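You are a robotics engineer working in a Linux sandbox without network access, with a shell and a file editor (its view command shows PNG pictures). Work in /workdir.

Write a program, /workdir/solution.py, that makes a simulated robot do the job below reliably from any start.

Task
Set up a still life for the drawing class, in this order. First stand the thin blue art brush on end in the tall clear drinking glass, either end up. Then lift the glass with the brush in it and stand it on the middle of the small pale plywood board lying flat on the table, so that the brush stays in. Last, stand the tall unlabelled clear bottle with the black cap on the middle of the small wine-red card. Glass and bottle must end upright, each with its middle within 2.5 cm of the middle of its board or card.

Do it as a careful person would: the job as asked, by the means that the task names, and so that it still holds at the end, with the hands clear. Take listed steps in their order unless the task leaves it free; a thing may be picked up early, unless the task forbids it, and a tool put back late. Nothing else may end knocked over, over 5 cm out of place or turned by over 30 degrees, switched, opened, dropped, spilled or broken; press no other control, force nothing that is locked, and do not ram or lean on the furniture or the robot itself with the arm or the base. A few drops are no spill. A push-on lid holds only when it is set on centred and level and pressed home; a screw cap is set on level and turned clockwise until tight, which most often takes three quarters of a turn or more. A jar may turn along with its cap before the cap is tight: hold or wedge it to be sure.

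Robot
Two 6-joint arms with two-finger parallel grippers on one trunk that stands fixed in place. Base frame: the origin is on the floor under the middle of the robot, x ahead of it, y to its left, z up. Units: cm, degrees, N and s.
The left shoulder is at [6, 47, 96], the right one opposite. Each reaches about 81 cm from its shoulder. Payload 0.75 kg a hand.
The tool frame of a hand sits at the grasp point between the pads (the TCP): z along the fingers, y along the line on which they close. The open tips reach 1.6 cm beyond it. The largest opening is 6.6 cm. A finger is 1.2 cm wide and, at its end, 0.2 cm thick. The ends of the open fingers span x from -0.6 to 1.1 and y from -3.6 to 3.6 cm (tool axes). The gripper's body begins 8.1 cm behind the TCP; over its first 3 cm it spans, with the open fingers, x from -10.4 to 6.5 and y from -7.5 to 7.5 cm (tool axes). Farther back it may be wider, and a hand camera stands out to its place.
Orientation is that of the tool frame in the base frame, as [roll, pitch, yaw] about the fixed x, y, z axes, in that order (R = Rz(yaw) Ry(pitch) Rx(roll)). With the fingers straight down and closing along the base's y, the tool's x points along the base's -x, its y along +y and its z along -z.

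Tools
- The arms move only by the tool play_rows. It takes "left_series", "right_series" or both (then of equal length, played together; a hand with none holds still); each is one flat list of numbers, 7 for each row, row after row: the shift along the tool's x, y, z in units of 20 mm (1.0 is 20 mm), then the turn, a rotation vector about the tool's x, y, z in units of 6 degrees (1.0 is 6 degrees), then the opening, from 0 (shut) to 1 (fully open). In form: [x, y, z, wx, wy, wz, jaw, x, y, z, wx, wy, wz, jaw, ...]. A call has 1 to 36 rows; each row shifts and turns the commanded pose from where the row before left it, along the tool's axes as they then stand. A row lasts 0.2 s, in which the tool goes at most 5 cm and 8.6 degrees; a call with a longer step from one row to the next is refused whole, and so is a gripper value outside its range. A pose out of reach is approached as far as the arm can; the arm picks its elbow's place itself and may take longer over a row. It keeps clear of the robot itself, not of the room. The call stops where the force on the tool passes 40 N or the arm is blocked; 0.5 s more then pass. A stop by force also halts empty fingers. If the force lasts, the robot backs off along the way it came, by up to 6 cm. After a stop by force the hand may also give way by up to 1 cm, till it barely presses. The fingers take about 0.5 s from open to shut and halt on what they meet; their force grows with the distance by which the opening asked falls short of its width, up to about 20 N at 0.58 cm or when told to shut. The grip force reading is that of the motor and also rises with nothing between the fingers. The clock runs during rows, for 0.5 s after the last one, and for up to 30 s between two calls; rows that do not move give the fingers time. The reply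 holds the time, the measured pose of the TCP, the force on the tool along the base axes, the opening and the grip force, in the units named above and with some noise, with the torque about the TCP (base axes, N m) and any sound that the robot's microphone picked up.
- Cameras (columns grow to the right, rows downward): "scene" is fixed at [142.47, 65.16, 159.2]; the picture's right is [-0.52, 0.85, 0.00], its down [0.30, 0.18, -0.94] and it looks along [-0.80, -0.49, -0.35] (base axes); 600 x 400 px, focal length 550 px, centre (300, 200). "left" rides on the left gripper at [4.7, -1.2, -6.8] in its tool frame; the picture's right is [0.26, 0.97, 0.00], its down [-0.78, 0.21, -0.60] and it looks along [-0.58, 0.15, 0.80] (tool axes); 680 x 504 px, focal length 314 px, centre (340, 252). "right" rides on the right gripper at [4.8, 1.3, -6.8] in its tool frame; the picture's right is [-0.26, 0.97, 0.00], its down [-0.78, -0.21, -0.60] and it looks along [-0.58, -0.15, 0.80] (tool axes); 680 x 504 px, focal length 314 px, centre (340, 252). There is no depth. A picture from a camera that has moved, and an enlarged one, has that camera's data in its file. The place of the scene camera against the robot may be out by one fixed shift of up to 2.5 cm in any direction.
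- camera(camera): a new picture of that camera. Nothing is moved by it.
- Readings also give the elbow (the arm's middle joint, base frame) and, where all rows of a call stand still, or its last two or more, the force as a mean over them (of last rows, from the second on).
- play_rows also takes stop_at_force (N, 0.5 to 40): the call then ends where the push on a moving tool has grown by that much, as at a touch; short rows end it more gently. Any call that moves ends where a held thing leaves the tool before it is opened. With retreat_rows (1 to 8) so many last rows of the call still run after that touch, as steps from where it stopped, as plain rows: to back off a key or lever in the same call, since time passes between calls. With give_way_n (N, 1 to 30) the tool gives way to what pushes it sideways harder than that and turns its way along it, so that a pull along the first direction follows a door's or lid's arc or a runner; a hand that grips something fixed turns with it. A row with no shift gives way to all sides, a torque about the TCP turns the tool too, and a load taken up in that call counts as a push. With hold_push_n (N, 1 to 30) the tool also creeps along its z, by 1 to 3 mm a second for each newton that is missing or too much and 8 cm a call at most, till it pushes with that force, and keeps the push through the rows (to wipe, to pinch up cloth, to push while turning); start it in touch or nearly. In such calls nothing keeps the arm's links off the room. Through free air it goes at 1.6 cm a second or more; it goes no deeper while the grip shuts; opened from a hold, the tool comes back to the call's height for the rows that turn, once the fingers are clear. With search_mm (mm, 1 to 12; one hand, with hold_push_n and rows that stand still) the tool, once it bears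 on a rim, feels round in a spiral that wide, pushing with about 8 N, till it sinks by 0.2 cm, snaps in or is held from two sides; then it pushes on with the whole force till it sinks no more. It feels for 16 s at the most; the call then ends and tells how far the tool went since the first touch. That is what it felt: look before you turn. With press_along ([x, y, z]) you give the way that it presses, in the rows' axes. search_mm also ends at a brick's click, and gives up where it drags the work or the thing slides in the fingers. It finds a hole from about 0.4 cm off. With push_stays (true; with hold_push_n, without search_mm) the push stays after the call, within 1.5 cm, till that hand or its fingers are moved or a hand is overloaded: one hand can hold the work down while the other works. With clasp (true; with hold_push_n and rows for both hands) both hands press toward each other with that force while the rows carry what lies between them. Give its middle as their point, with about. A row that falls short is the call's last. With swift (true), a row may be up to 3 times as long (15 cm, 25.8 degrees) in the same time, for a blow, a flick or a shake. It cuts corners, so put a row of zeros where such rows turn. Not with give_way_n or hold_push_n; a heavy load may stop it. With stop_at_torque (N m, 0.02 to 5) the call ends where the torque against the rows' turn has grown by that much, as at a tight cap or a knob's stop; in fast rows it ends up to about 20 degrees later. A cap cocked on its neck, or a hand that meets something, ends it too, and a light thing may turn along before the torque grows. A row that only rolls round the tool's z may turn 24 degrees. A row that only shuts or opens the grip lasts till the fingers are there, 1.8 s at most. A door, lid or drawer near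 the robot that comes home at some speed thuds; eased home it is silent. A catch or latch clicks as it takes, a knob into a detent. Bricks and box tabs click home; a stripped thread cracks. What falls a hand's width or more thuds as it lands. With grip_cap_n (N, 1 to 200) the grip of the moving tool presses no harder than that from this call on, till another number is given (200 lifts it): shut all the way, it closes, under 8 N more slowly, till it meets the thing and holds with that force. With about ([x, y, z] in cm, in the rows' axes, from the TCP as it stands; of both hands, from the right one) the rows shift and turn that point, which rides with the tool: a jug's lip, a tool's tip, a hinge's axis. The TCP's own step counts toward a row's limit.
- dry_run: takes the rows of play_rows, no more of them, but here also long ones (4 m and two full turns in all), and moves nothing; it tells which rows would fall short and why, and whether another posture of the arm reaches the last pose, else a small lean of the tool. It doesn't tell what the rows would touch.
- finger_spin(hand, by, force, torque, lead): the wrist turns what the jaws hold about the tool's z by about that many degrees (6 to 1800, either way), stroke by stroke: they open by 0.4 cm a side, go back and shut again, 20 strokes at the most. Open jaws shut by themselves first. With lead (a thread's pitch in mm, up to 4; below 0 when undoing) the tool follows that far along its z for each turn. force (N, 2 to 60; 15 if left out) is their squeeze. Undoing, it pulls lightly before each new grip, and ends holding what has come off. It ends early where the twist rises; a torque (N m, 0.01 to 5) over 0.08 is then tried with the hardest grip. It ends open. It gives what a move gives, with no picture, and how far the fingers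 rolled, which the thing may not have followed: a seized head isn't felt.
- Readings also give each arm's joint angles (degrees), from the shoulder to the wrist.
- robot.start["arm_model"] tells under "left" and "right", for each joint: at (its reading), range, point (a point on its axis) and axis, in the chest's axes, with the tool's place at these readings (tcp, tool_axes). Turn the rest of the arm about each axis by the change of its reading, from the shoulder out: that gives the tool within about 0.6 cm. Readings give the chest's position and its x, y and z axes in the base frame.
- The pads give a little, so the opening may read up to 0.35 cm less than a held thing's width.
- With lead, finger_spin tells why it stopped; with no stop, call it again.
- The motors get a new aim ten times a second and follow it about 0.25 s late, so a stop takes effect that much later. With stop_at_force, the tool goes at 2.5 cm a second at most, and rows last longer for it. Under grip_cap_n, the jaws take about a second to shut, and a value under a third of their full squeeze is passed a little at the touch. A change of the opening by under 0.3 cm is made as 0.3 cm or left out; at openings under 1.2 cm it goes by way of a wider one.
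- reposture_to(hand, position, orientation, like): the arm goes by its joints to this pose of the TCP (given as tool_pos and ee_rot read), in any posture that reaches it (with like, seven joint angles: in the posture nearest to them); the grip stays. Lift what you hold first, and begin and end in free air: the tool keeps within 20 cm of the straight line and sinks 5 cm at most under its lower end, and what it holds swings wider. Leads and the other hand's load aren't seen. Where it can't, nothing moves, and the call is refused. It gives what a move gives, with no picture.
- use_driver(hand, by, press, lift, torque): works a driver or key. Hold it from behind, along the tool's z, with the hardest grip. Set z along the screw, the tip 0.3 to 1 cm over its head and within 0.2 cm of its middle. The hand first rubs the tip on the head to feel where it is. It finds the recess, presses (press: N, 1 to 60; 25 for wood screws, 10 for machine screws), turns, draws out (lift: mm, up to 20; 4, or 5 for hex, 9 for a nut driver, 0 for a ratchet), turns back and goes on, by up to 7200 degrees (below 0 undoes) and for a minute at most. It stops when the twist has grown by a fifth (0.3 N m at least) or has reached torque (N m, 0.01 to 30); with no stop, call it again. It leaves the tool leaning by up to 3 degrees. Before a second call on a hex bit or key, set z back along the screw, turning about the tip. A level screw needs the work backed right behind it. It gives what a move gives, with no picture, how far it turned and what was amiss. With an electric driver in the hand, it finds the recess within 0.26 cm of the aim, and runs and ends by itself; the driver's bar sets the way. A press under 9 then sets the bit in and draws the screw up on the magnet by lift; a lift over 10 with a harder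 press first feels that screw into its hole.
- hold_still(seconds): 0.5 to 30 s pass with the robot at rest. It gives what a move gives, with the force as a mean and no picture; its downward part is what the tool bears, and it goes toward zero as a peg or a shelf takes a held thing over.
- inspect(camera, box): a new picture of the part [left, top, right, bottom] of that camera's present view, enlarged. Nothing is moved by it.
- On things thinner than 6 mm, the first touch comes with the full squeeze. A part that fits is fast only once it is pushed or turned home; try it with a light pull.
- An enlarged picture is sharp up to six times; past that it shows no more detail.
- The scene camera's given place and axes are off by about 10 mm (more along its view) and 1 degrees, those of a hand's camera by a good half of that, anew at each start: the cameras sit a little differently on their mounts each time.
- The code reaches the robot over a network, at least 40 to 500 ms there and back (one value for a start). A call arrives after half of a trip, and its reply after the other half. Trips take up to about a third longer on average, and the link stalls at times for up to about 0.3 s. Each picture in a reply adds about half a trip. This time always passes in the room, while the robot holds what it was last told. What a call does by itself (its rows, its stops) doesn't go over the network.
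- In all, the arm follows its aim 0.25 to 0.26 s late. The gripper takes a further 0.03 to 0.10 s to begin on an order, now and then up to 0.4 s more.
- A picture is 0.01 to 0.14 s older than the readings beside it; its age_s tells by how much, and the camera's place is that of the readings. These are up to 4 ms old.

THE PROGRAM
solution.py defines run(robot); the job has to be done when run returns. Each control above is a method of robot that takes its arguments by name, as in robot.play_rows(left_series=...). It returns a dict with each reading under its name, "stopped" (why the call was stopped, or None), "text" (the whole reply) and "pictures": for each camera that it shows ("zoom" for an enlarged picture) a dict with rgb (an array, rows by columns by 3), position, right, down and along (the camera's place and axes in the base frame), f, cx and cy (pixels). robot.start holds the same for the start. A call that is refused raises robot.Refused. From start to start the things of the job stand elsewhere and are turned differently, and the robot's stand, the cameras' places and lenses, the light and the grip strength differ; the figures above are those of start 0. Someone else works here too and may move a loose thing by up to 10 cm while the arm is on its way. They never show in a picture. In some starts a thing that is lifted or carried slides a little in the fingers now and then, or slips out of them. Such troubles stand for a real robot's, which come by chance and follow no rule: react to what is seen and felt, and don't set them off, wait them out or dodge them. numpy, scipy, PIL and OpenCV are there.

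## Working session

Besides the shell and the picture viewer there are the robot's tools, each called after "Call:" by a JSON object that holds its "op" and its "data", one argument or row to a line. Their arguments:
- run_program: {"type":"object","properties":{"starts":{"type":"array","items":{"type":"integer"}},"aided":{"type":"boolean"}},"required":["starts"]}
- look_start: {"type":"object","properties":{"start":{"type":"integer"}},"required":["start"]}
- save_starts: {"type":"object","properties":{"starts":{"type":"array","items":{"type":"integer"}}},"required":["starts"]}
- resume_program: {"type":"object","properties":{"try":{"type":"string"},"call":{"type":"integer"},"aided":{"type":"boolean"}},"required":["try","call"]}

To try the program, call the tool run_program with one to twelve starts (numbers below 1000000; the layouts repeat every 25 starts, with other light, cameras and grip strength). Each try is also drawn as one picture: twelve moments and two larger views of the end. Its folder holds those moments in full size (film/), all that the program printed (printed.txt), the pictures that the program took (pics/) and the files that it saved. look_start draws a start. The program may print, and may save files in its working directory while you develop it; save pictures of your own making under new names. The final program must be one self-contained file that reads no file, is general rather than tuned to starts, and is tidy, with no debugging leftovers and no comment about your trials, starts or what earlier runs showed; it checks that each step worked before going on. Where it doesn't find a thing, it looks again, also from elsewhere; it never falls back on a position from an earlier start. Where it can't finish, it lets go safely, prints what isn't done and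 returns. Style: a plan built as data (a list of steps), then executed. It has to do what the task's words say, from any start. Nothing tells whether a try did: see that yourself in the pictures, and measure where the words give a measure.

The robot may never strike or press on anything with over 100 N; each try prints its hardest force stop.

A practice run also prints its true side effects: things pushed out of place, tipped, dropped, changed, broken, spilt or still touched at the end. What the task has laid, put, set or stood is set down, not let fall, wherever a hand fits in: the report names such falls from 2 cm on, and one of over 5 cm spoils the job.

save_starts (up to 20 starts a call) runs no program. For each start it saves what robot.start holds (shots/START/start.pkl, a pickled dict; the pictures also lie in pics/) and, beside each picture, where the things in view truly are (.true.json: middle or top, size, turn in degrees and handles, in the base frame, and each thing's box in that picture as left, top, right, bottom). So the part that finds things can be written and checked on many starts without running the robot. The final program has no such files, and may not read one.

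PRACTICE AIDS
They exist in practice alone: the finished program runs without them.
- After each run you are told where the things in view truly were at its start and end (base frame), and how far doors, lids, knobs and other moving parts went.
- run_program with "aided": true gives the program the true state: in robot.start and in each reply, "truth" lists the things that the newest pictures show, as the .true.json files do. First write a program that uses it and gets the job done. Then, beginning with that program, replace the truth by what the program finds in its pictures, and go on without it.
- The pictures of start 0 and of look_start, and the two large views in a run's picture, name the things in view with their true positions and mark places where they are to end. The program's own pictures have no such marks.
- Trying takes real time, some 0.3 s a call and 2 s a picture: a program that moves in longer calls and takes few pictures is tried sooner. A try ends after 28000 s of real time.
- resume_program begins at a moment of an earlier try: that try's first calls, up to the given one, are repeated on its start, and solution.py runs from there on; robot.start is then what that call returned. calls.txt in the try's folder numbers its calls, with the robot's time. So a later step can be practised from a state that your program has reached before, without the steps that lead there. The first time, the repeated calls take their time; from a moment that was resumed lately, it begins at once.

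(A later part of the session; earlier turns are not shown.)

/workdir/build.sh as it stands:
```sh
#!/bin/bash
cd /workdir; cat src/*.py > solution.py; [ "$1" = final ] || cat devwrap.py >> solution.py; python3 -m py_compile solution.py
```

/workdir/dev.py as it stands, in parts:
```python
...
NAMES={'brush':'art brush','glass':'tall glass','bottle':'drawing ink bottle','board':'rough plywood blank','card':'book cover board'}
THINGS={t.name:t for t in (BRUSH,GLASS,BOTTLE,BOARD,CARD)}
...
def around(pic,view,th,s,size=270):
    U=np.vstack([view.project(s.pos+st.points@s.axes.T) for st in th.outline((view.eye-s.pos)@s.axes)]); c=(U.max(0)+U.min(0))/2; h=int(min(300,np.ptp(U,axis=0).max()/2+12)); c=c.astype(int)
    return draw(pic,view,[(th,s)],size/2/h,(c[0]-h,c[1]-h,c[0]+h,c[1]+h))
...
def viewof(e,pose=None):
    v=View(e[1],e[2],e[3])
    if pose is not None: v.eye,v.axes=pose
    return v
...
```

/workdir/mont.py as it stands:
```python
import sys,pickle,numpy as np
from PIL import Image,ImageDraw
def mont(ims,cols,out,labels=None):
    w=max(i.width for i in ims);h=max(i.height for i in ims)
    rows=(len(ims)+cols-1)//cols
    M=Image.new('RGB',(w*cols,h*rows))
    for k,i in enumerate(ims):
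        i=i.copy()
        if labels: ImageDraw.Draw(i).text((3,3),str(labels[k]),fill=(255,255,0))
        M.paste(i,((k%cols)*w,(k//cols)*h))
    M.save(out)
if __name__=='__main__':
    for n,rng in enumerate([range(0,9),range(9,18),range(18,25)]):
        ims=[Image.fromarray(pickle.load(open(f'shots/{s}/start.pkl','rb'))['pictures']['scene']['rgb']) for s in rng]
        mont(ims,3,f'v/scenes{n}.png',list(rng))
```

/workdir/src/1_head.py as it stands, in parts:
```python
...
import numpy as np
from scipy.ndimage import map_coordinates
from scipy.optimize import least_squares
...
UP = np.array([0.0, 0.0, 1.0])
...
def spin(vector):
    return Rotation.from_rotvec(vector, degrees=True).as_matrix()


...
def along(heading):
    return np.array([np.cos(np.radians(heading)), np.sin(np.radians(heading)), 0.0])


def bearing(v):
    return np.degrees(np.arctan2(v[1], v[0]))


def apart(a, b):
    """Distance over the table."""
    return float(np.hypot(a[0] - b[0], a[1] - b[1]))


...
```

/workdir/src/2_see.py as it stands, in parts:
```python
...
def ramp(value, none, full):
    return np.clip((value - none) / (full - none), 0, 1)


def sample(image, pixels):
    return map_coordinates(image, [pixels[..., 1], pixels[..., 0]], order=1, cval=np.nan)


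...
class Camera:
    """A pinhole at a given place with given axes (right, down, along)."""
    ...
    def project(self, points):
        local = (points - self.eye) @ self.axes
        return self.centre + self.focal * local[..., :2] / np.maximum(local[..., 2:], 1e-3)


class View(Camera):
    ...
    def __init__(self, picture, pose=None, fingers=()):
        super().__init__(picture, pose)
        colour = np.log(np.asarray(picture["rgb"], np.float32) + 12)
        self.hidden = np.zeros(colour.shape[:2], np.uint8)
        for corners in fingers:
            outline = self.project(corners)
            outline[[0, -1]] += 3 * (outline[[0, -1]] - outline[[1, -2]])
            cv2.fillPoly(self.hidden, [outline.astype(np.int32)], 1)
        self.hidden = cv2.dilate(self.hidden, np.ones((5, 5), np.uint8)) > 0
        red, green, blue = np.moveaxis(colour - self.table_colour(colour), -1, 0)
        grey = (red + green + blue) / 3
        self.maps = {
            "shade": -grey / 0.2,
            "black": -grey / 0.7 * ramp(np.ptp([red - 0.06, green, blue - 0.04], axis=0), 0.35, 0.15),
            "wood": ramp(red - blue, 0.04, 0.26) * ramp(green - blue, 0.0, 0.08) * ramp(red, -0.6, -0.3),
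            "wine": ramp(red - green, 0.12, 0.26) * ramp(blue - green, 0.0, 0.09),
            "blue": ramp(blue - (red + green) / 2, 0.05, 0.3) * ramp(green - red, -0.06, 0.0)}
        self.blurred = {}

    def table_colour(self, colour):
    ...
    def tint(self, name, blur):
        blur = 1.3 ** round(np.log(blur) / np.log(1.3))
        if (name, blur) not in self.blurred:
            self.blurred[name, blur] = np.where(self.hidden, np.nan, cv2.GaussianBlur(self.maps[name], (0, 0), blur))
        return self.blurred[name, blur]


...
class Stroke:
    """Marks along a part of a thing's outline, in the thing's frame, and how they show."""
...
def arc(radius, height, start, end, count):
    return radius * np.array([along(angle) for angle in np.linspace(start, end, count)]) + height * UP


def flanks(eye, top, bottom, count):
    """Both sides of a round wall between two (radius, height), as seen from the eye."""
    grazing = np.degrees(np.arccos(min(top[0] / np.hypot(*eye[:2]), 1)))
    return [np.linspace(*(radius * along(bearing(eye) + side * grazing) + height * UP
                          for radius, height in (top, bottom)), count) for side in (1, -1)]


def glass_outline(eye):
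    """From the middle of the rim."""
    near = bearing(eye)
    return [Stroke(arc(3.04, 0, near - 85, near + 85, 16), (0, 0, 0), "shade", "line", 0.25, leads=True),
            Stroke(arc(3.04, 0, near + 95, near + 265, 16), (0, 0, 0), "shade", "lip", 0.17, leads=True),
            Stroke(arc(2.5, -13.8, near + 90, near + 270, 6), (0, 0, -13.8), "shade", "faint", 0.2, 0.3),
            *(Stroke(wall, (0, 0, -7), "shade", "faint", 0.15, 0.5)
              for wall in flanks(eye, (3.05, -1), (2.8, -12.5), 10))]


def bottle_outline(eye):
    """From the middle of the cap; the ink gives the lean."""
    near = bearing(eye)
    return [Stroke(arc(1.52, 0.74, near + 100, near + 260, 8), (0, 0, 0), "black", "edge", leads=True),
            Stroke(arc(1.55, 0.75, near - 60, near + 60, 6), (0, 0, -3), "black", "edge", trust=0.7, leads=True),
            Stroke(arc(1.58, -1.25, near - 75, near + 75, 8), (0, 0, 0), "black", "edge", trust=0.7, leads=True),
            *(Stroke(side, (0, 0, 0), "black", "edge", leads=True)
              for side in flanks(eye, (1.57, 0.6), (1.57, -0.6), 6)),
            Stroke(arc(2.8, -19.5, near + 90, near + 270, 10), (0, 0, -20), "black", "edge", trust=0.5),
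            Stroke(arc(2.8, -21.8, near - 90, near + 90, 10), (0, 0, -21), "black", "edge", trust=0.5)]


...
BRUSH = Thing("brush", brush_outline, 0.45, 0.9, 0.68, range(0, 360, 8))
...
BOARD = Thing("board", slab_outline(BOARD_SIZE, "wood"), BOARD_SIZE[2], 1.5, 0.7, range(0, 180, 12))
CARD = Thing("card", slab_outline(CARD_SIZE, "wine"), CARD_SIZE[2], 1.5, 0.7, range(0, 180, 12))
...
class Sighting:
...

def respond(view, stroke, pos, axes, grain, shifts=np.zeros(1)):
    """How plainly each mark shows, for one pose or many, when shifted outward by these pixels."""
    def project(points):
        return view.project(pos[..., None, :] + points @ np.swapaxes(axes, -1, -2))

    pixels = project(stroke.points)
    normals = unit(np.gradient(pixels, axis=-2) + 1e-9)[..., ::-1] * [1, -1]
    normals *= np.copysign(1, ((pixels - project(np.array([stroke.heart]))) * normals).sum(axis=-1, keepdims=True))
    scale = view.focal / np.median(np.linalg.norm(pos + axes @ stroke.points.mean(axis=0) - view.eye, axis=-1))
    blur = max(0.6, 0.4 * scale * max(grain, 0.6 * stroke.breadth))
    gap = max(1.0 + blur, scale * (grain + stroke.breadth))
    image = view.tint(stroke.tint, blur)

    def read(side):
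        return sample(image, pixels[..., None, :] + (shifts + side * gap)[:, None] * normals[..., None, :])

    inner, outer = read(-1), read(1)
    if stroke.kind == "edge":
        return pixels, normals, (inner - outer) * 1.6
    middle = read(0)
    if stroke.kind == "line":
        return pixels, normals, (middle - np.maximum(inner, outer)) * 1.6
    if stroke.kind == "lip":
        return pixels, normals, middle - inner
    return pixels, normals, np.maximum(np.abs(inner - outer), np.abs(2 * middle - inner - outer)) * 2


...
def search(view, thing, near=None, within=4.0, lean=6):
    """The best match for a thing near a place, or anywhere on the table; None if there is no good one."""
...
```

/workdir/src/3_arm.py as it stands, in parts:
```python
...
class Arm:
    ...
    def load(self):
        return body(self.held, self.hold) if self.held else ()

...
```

```bash
cd /workdir && ./build.sh && cat > vs.py <<'EOF'
# all logged views with their circumstances
from dev import *
def truth_pose(T,th):
    for x in T or []:
        if x['name']==NAMES[th.name]:
            R=spin(x['yaw']*UP); c=np.array(x['centre'],float)
            if th is BRUSH: return c-2.9*R[:,0],R
            return np.r_[c[:2],x['foot_top_z'][0]+th.height],R
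def allviews(pats=('012',)):
    out=[]
    for pat in pats:
      for d in sorted(glob.glob(f'/workdir/runs/{pat}*')):
        if not os.path.exists(d+'/log.pkl'): continue
        L=pickle.load(open(d+'/log.pkl','rb')); phase=''; k=-1; name=os.path.basename(d)
        for e in L:
            if e[0]=='do': phase='do '+e[1].split()[2]
            elif e[0]=='check': phase='check'
            elif e[0]=='view': k+=1; cur=dict(run=name,k=k,e=e,T=e[4],phase=phase,searches=[],state=None,tag=f"{name.split('start')[1]}.{k}"); out.append(cur)
            elif e[0]=='state': cur['state']=e[2:]
            elif e[0]=='search': cur['searches'].append(e)
    return out
def held(r): return r['state'] and next((a[1] for a in r['state'][1].values() if a[1]),None)
def crop_at(r,pts,size=260,pad=12):
    cam=Camera(r['e'][1],r['e'][2]); U=cam.project(np.array(pts)); c=((U.max(0)+U.min(0))/2).astype(int); h=int(np.ptp(U,axis=0).max()/2+pad)
    return Image.fromarray(r['e'][1]['rgb']).crop((c[0]-h,c[1]-h,c[0]+h,c[1]+h)).resize((size,size),Image.BICUBIC)
EOF
cat > z.py <<'EOF'
from vs import *
R=allviews(); ims=[];lab=[]
for want,slab in (('glass',BOARD),('bottle',CARD)):
  for r in R:
    names=[s[3] for s in r['searches']]
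    if want in names and slab.name in names and r['searches'][0][4] is not None:
        p=truth_pose(r['T'],slab)
        if p is None: continue
        key=(r['run'],held(r),want)
        if sum(l[1]==key for l in lab)>=1+(held(r) is None and want=='bottle'): continue
        ims.append(crop_at(r,[p[0]+8.5*along(a) for a in range(0,360,45)],300)); lab.append((f"{r['tag']} {'held' if held(r) else ''}",key))
mont(ims,6,'v/a.png',[l[0] for l in lab])
EOF
OMP_NUM_THREADS=1 python3 z.py
```

```text
(no output)
```

View /workdir/v/a.png

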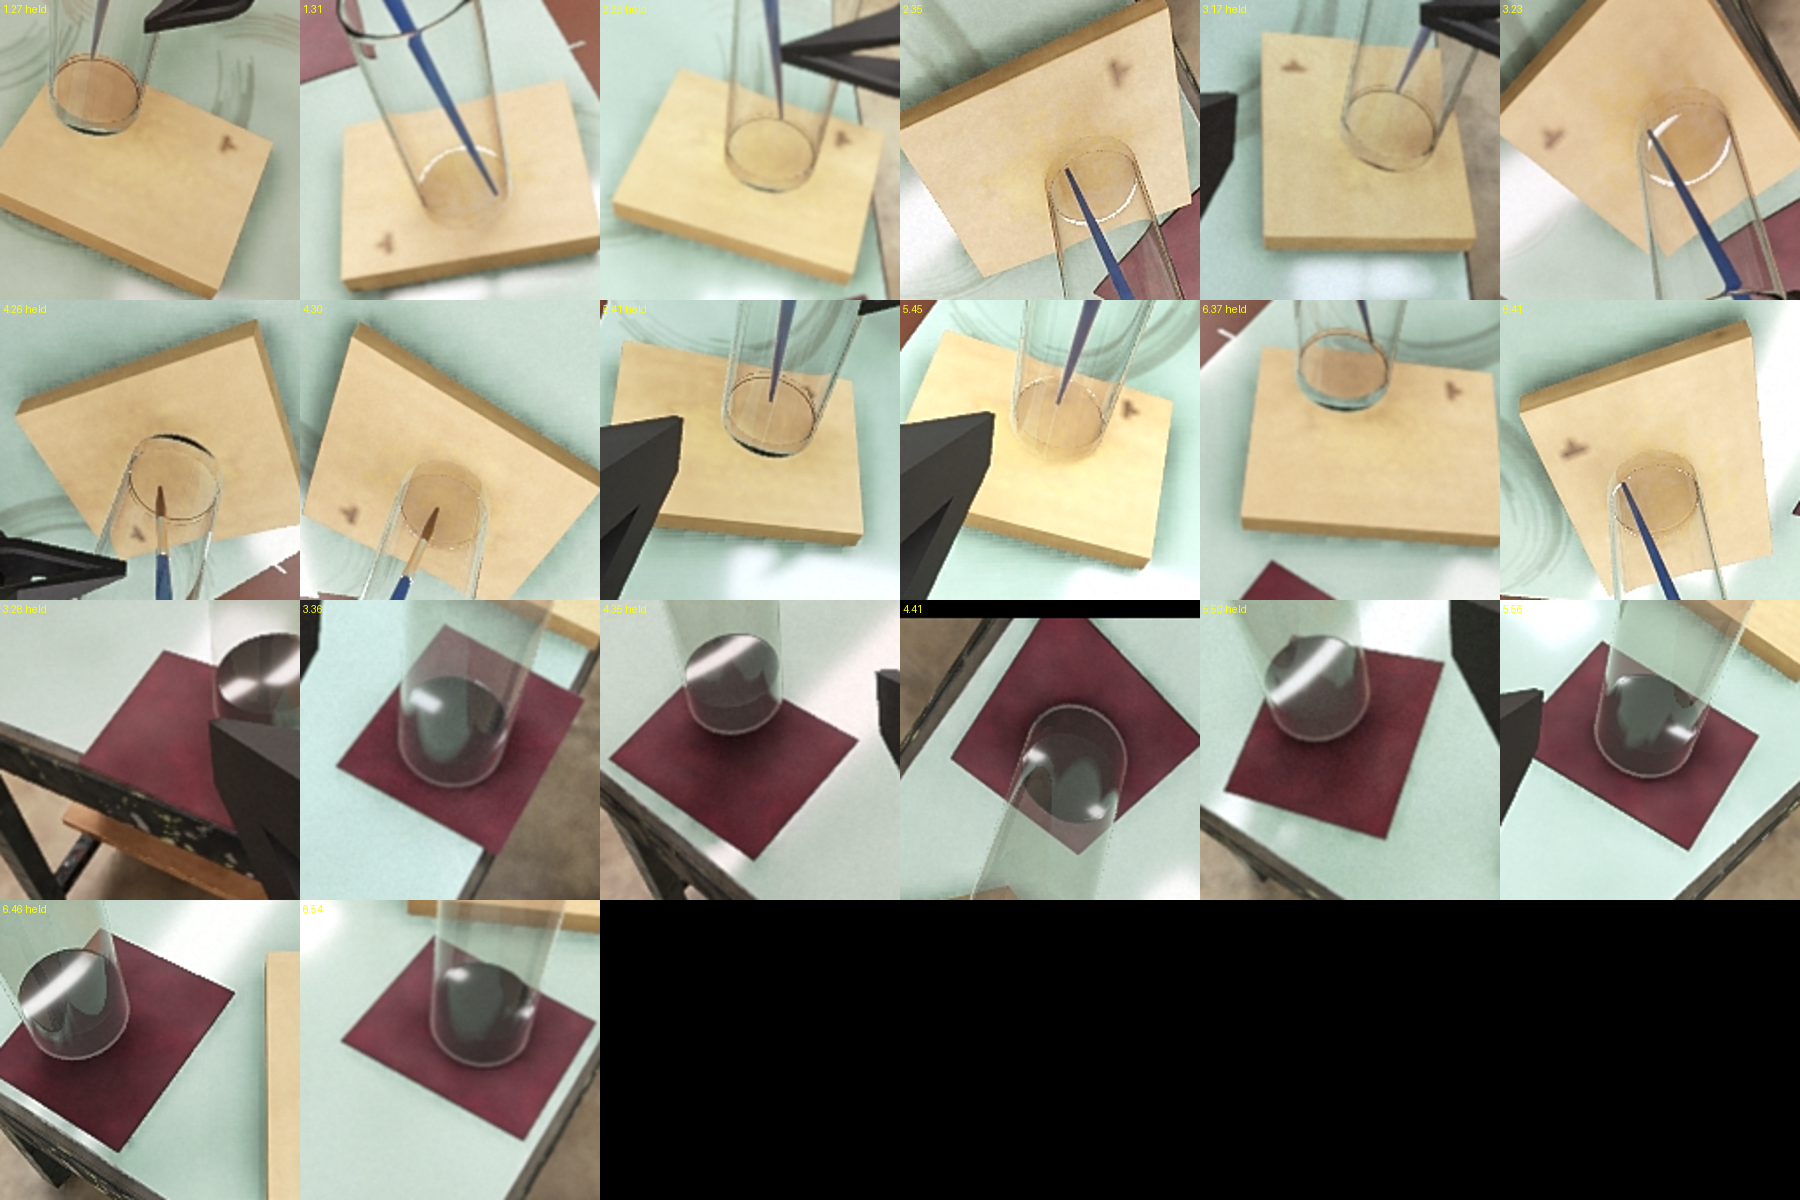

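```bash
cd /workdir && cp -r src src_v1 && python3 - <<'EOF'
p='src/2_see.py'; s=open(p).read()
s=s.replace('''            "blue": ramp(blue - (red + green) / 2, 0.05, 0.3) * ramp(green - red, -0.06, 0.0)}
        self.blurred = {}
''','''            "blue": ramp(blue - (red + green) / 2, 0.05, 0.3) * ramp(green - red, -0.06, 0.0),
            "seam": self.seams(colour)}
        self.blurred = {}

    @staticmethod
    def seams(colour):
        """Edges of any colour and either sense, faint ones too: complex numbers at twice their normal's angle."""
        down, across = np.gradient(gaussian_filter(colour, (0.9, 0.9, 0)), axis=(0, 1))
        squares = (across + 1j * down) ** 2
        energy = gaussian_filter(np.abs(squares).sum(axis=2), 3)
        return squares.sum(axis=2) / (energy + NOISE * np.percentile(energy, 25))
''')
s=s.replace("cv2.GaussianBlur(self.maps[name], (0, 0), blur))","gaussian_filter(self.maps[name], blur))")
s=s.replace('''    image = view.tint(stroke.tint, blur)

    def read(side):
        return sample(image, pixels[..., None, :] + (shifts + side * gap)[:, None] * normals[..., None, :])

    inner, outer = read(-1), read(1)
    if stroke.kind == "edge":
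        return pixels, normals, (inner - outer) * 1.6
    middle = read(0)
    if stroke.kind == "line":
        return pixels, normals, (middle - np.maximum(inner, outer)) * 1.6
    if stroke.kind == "lip":
        return pixels, normals, middle - inner
    return pixels, normals, np.maximum(np.abs(inner - outer), np.abs(2 * middle - inner - outer)) * 2
''','''
    def read(side, tint=stroke.tint):
        offered = pixels[..., None, :] + (shifts + side * gap)[:, None] * normals[..., None, :]
        return sample(view.tint(tint, blur), offered)

    def seam(side):
        turned = read(side, "seam") * (normals[..., :1] - 1j * normals[..., 1:]) ** 2
        return (turned.real - np.abs(turned.imag)) * max(1.0, blur / 2) * GAIN

    if stroke.kind == "edge":
        shown = (read(-1) - read(1)) * 1.6
    elif stroke.kind == "line":
        shown = (read(0) - np.maximum(read(-1), read(1))) * 1.6
    elif stroke.kind == "rim":
        shown = MIX * (read(0) - np.maximum(read(-1), read(1))).clip(0, 0.7) * 1.6 + (1 - MIX) * seam(0)
    elif stroke.kind == "lip":
        shown = MIX * (read(0) - read(-1)).clip(0, 1.1) + (1 - MIX) * seam(0)
    else:
        shown = seam(0) - OUT * seam(1).clip(0)
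    return pixels, normals, shown
''')
s=s.replace('''def respond(''','''NOISE, GAIN, MIX, OUT = 3.0, 0.8, 0.4, 0.5


def respond(''')
a=s.index('def glass_outline'); b=s.index('def bottle_outline')
s=s[:a]+'''def glass_outline(eye):
    """From the middle of the rim."""
    near = bearing(eye)
    return [Stroke(arc(3.04, 0, near - 85, near + 85, 16), (0, 0, 0), "shade", "rim", 0.25, leads=True),
            Stroke(arc(3.04, 0, near + 95, near + 265, 16), (0, 0, 0), "shade", "lip", 0.17, leads=True),
            Stroke(arc(2.75, -14.9, near - 65, near + 65, 8), (0, 0, -13), "seam", "faint", 0.15, 0.6),
            *(Stroke(wall, (0, 0, -7), "seam", "faint", 0.15, 0.7)
              for wall in flanks(eye, (3.05, -1), (2.78, -13.5), 12))]


'''+s[b:]
open(p,'w').write(s)
p='src/1_head.py'; s=open(p).read()
s=s.replace("from scipy.ndimage import map_coordinates","from scipy.ndimage import gaussian_filter, map_coordinates")
open(p,'w').write(s)
EOF
cat > z.py <<'EOF'
from vs import *
import colorsys
R={r['tag']:r for r in allviews()}; ims=[]
for t in ('1.32','1.39','6.15','1.50','5.41','3.36'):
    v=viewof(R[t]['e']); Z=gaussian_filter(v.maps['seam'],0.8); 
    hsv=np.stack([(np.angle(Z)/2/np.pi%1)*179,np.full(Z.shape,200),np.clip(np.abs(Z)*0.8,0,1)*255],-1).astype(np.uint8)
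    ims.append(Image.fromarray(cv2.cvtColor(hsv,cv2.COLOR_HSV2RGB)).crop((100,0,560,400)))
mont(ims,3,'v/a.png')
EOF
OMP_NUM_THREADS=1 python3 z.py
```

```text
(no output)
```

View /workdir/v/a.png

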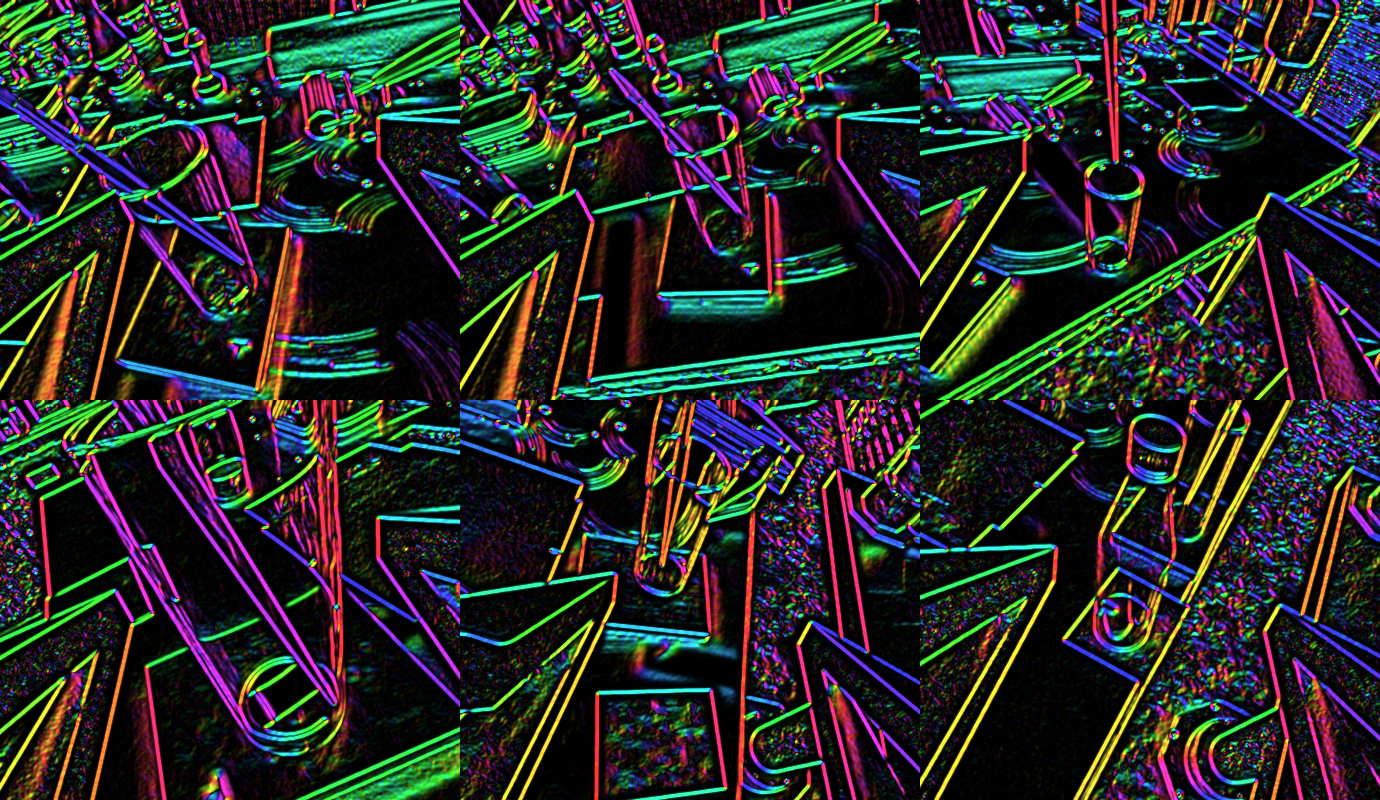

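```bash
cd /workdir && cat > e1.py <<'EOF'
# near searches, true and false: e1.py thing step [NAME=value ...]
from vs import *
import dev
from multiprocessing import Pool
th=THINGS[sys.argv[1]]; step=int(sys.argv[2]); pats=('011','012')
for a in sys.argv[3:]:
    k,v=a.split('='); 
    if k=='runs': pats=v.split(',')
    else: setattr(dev,k,eval(v))
R=allviews(pats)
def job(i):
    r=R[i]; p=truth_pose(r['T'],th)
    if p is None or r['state'] is None: return
    v=viewof(r['e']); u=v.project(p[0]); d=np.linalg.norm(p[0]-v.eye)
    if not(20<u[0]<660 and 12<u[1]<480) or v.hidden[int(u[1]),int(u[0])] or d>60 or (p[0]-v.eye)@v.axes[:,2]<5: return
    if not any(s[3]==th.name for s in r['searches']): return
    rng=np.random.default_rng(i); t=time.time()
    s=search(v,replace(th,enough=-9),p[0]+rng.uniform(-1.5,1.5,3)*[1,1,.4],5); t=time.time()-t
    off=along(rng.uniform(0,360))*(13 if th.yaws is None else 20)
    f=search(v,replace(th,enough=-9),p[0]+off,5)
    if f and apart(f.place,p[0])<5: f=None
    return r['tag']+('h' if held(r)==th.name else ''),d,s.score,np.linalg.norm(s.place-p[0]),f and f.score,np.array(around(r['e'][1],v,th,s,200)),f and np.array(around(r['e'][1],v,th,f,200)),t
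with Pool(2) as p: Q=[q for q in p.map(job,range(0,len(R),step)) if q]
sc=np.array([q[2] for q in Q]); er=np.array([q[3] for q in Q]); fs=np.array([q[4] for q in Q if q[4] is not None])
print(len(Q),'true',np.percentile(sc,[0,2,5,10,25,50]),'err',np.percentile(er,[50,90,95,100]),'false',np.percentile(fs,[50,90,98,100]),'t',np.mean([q[7] for q in Q]).round(2))
A=sorted(Q,key=lambda q:q[2])[:12]+sorted(Q,key=lambda q:-q[3])[:8]; F=sorted([q for q in Q if q[4] is not None],key=lambda q:-q[4])[:4]
mont([Image.fromarray(q[5]) for q in A]+[Image.fromarray(q[6]) for q in F],8,'v/a.png',[f'{q[0]} {q[2]:.2f} e{q[3]:.1f}' for q in A]+[f'F {q[0]} {q[4]:.2f}' for q in F])
EOF
export OMP_NUM_THREADS=1; time python3 e1.py glass 1
```

```text
187 true [0.43 0.57 0.61 0.62 0.65 0.71] err [1.05 1.82 2.3  3.23] false [0.22 0.31 0.37 0.47] t 0.66
real	2m19.637s
user	3m57.298s
sys	0m5.078s
```

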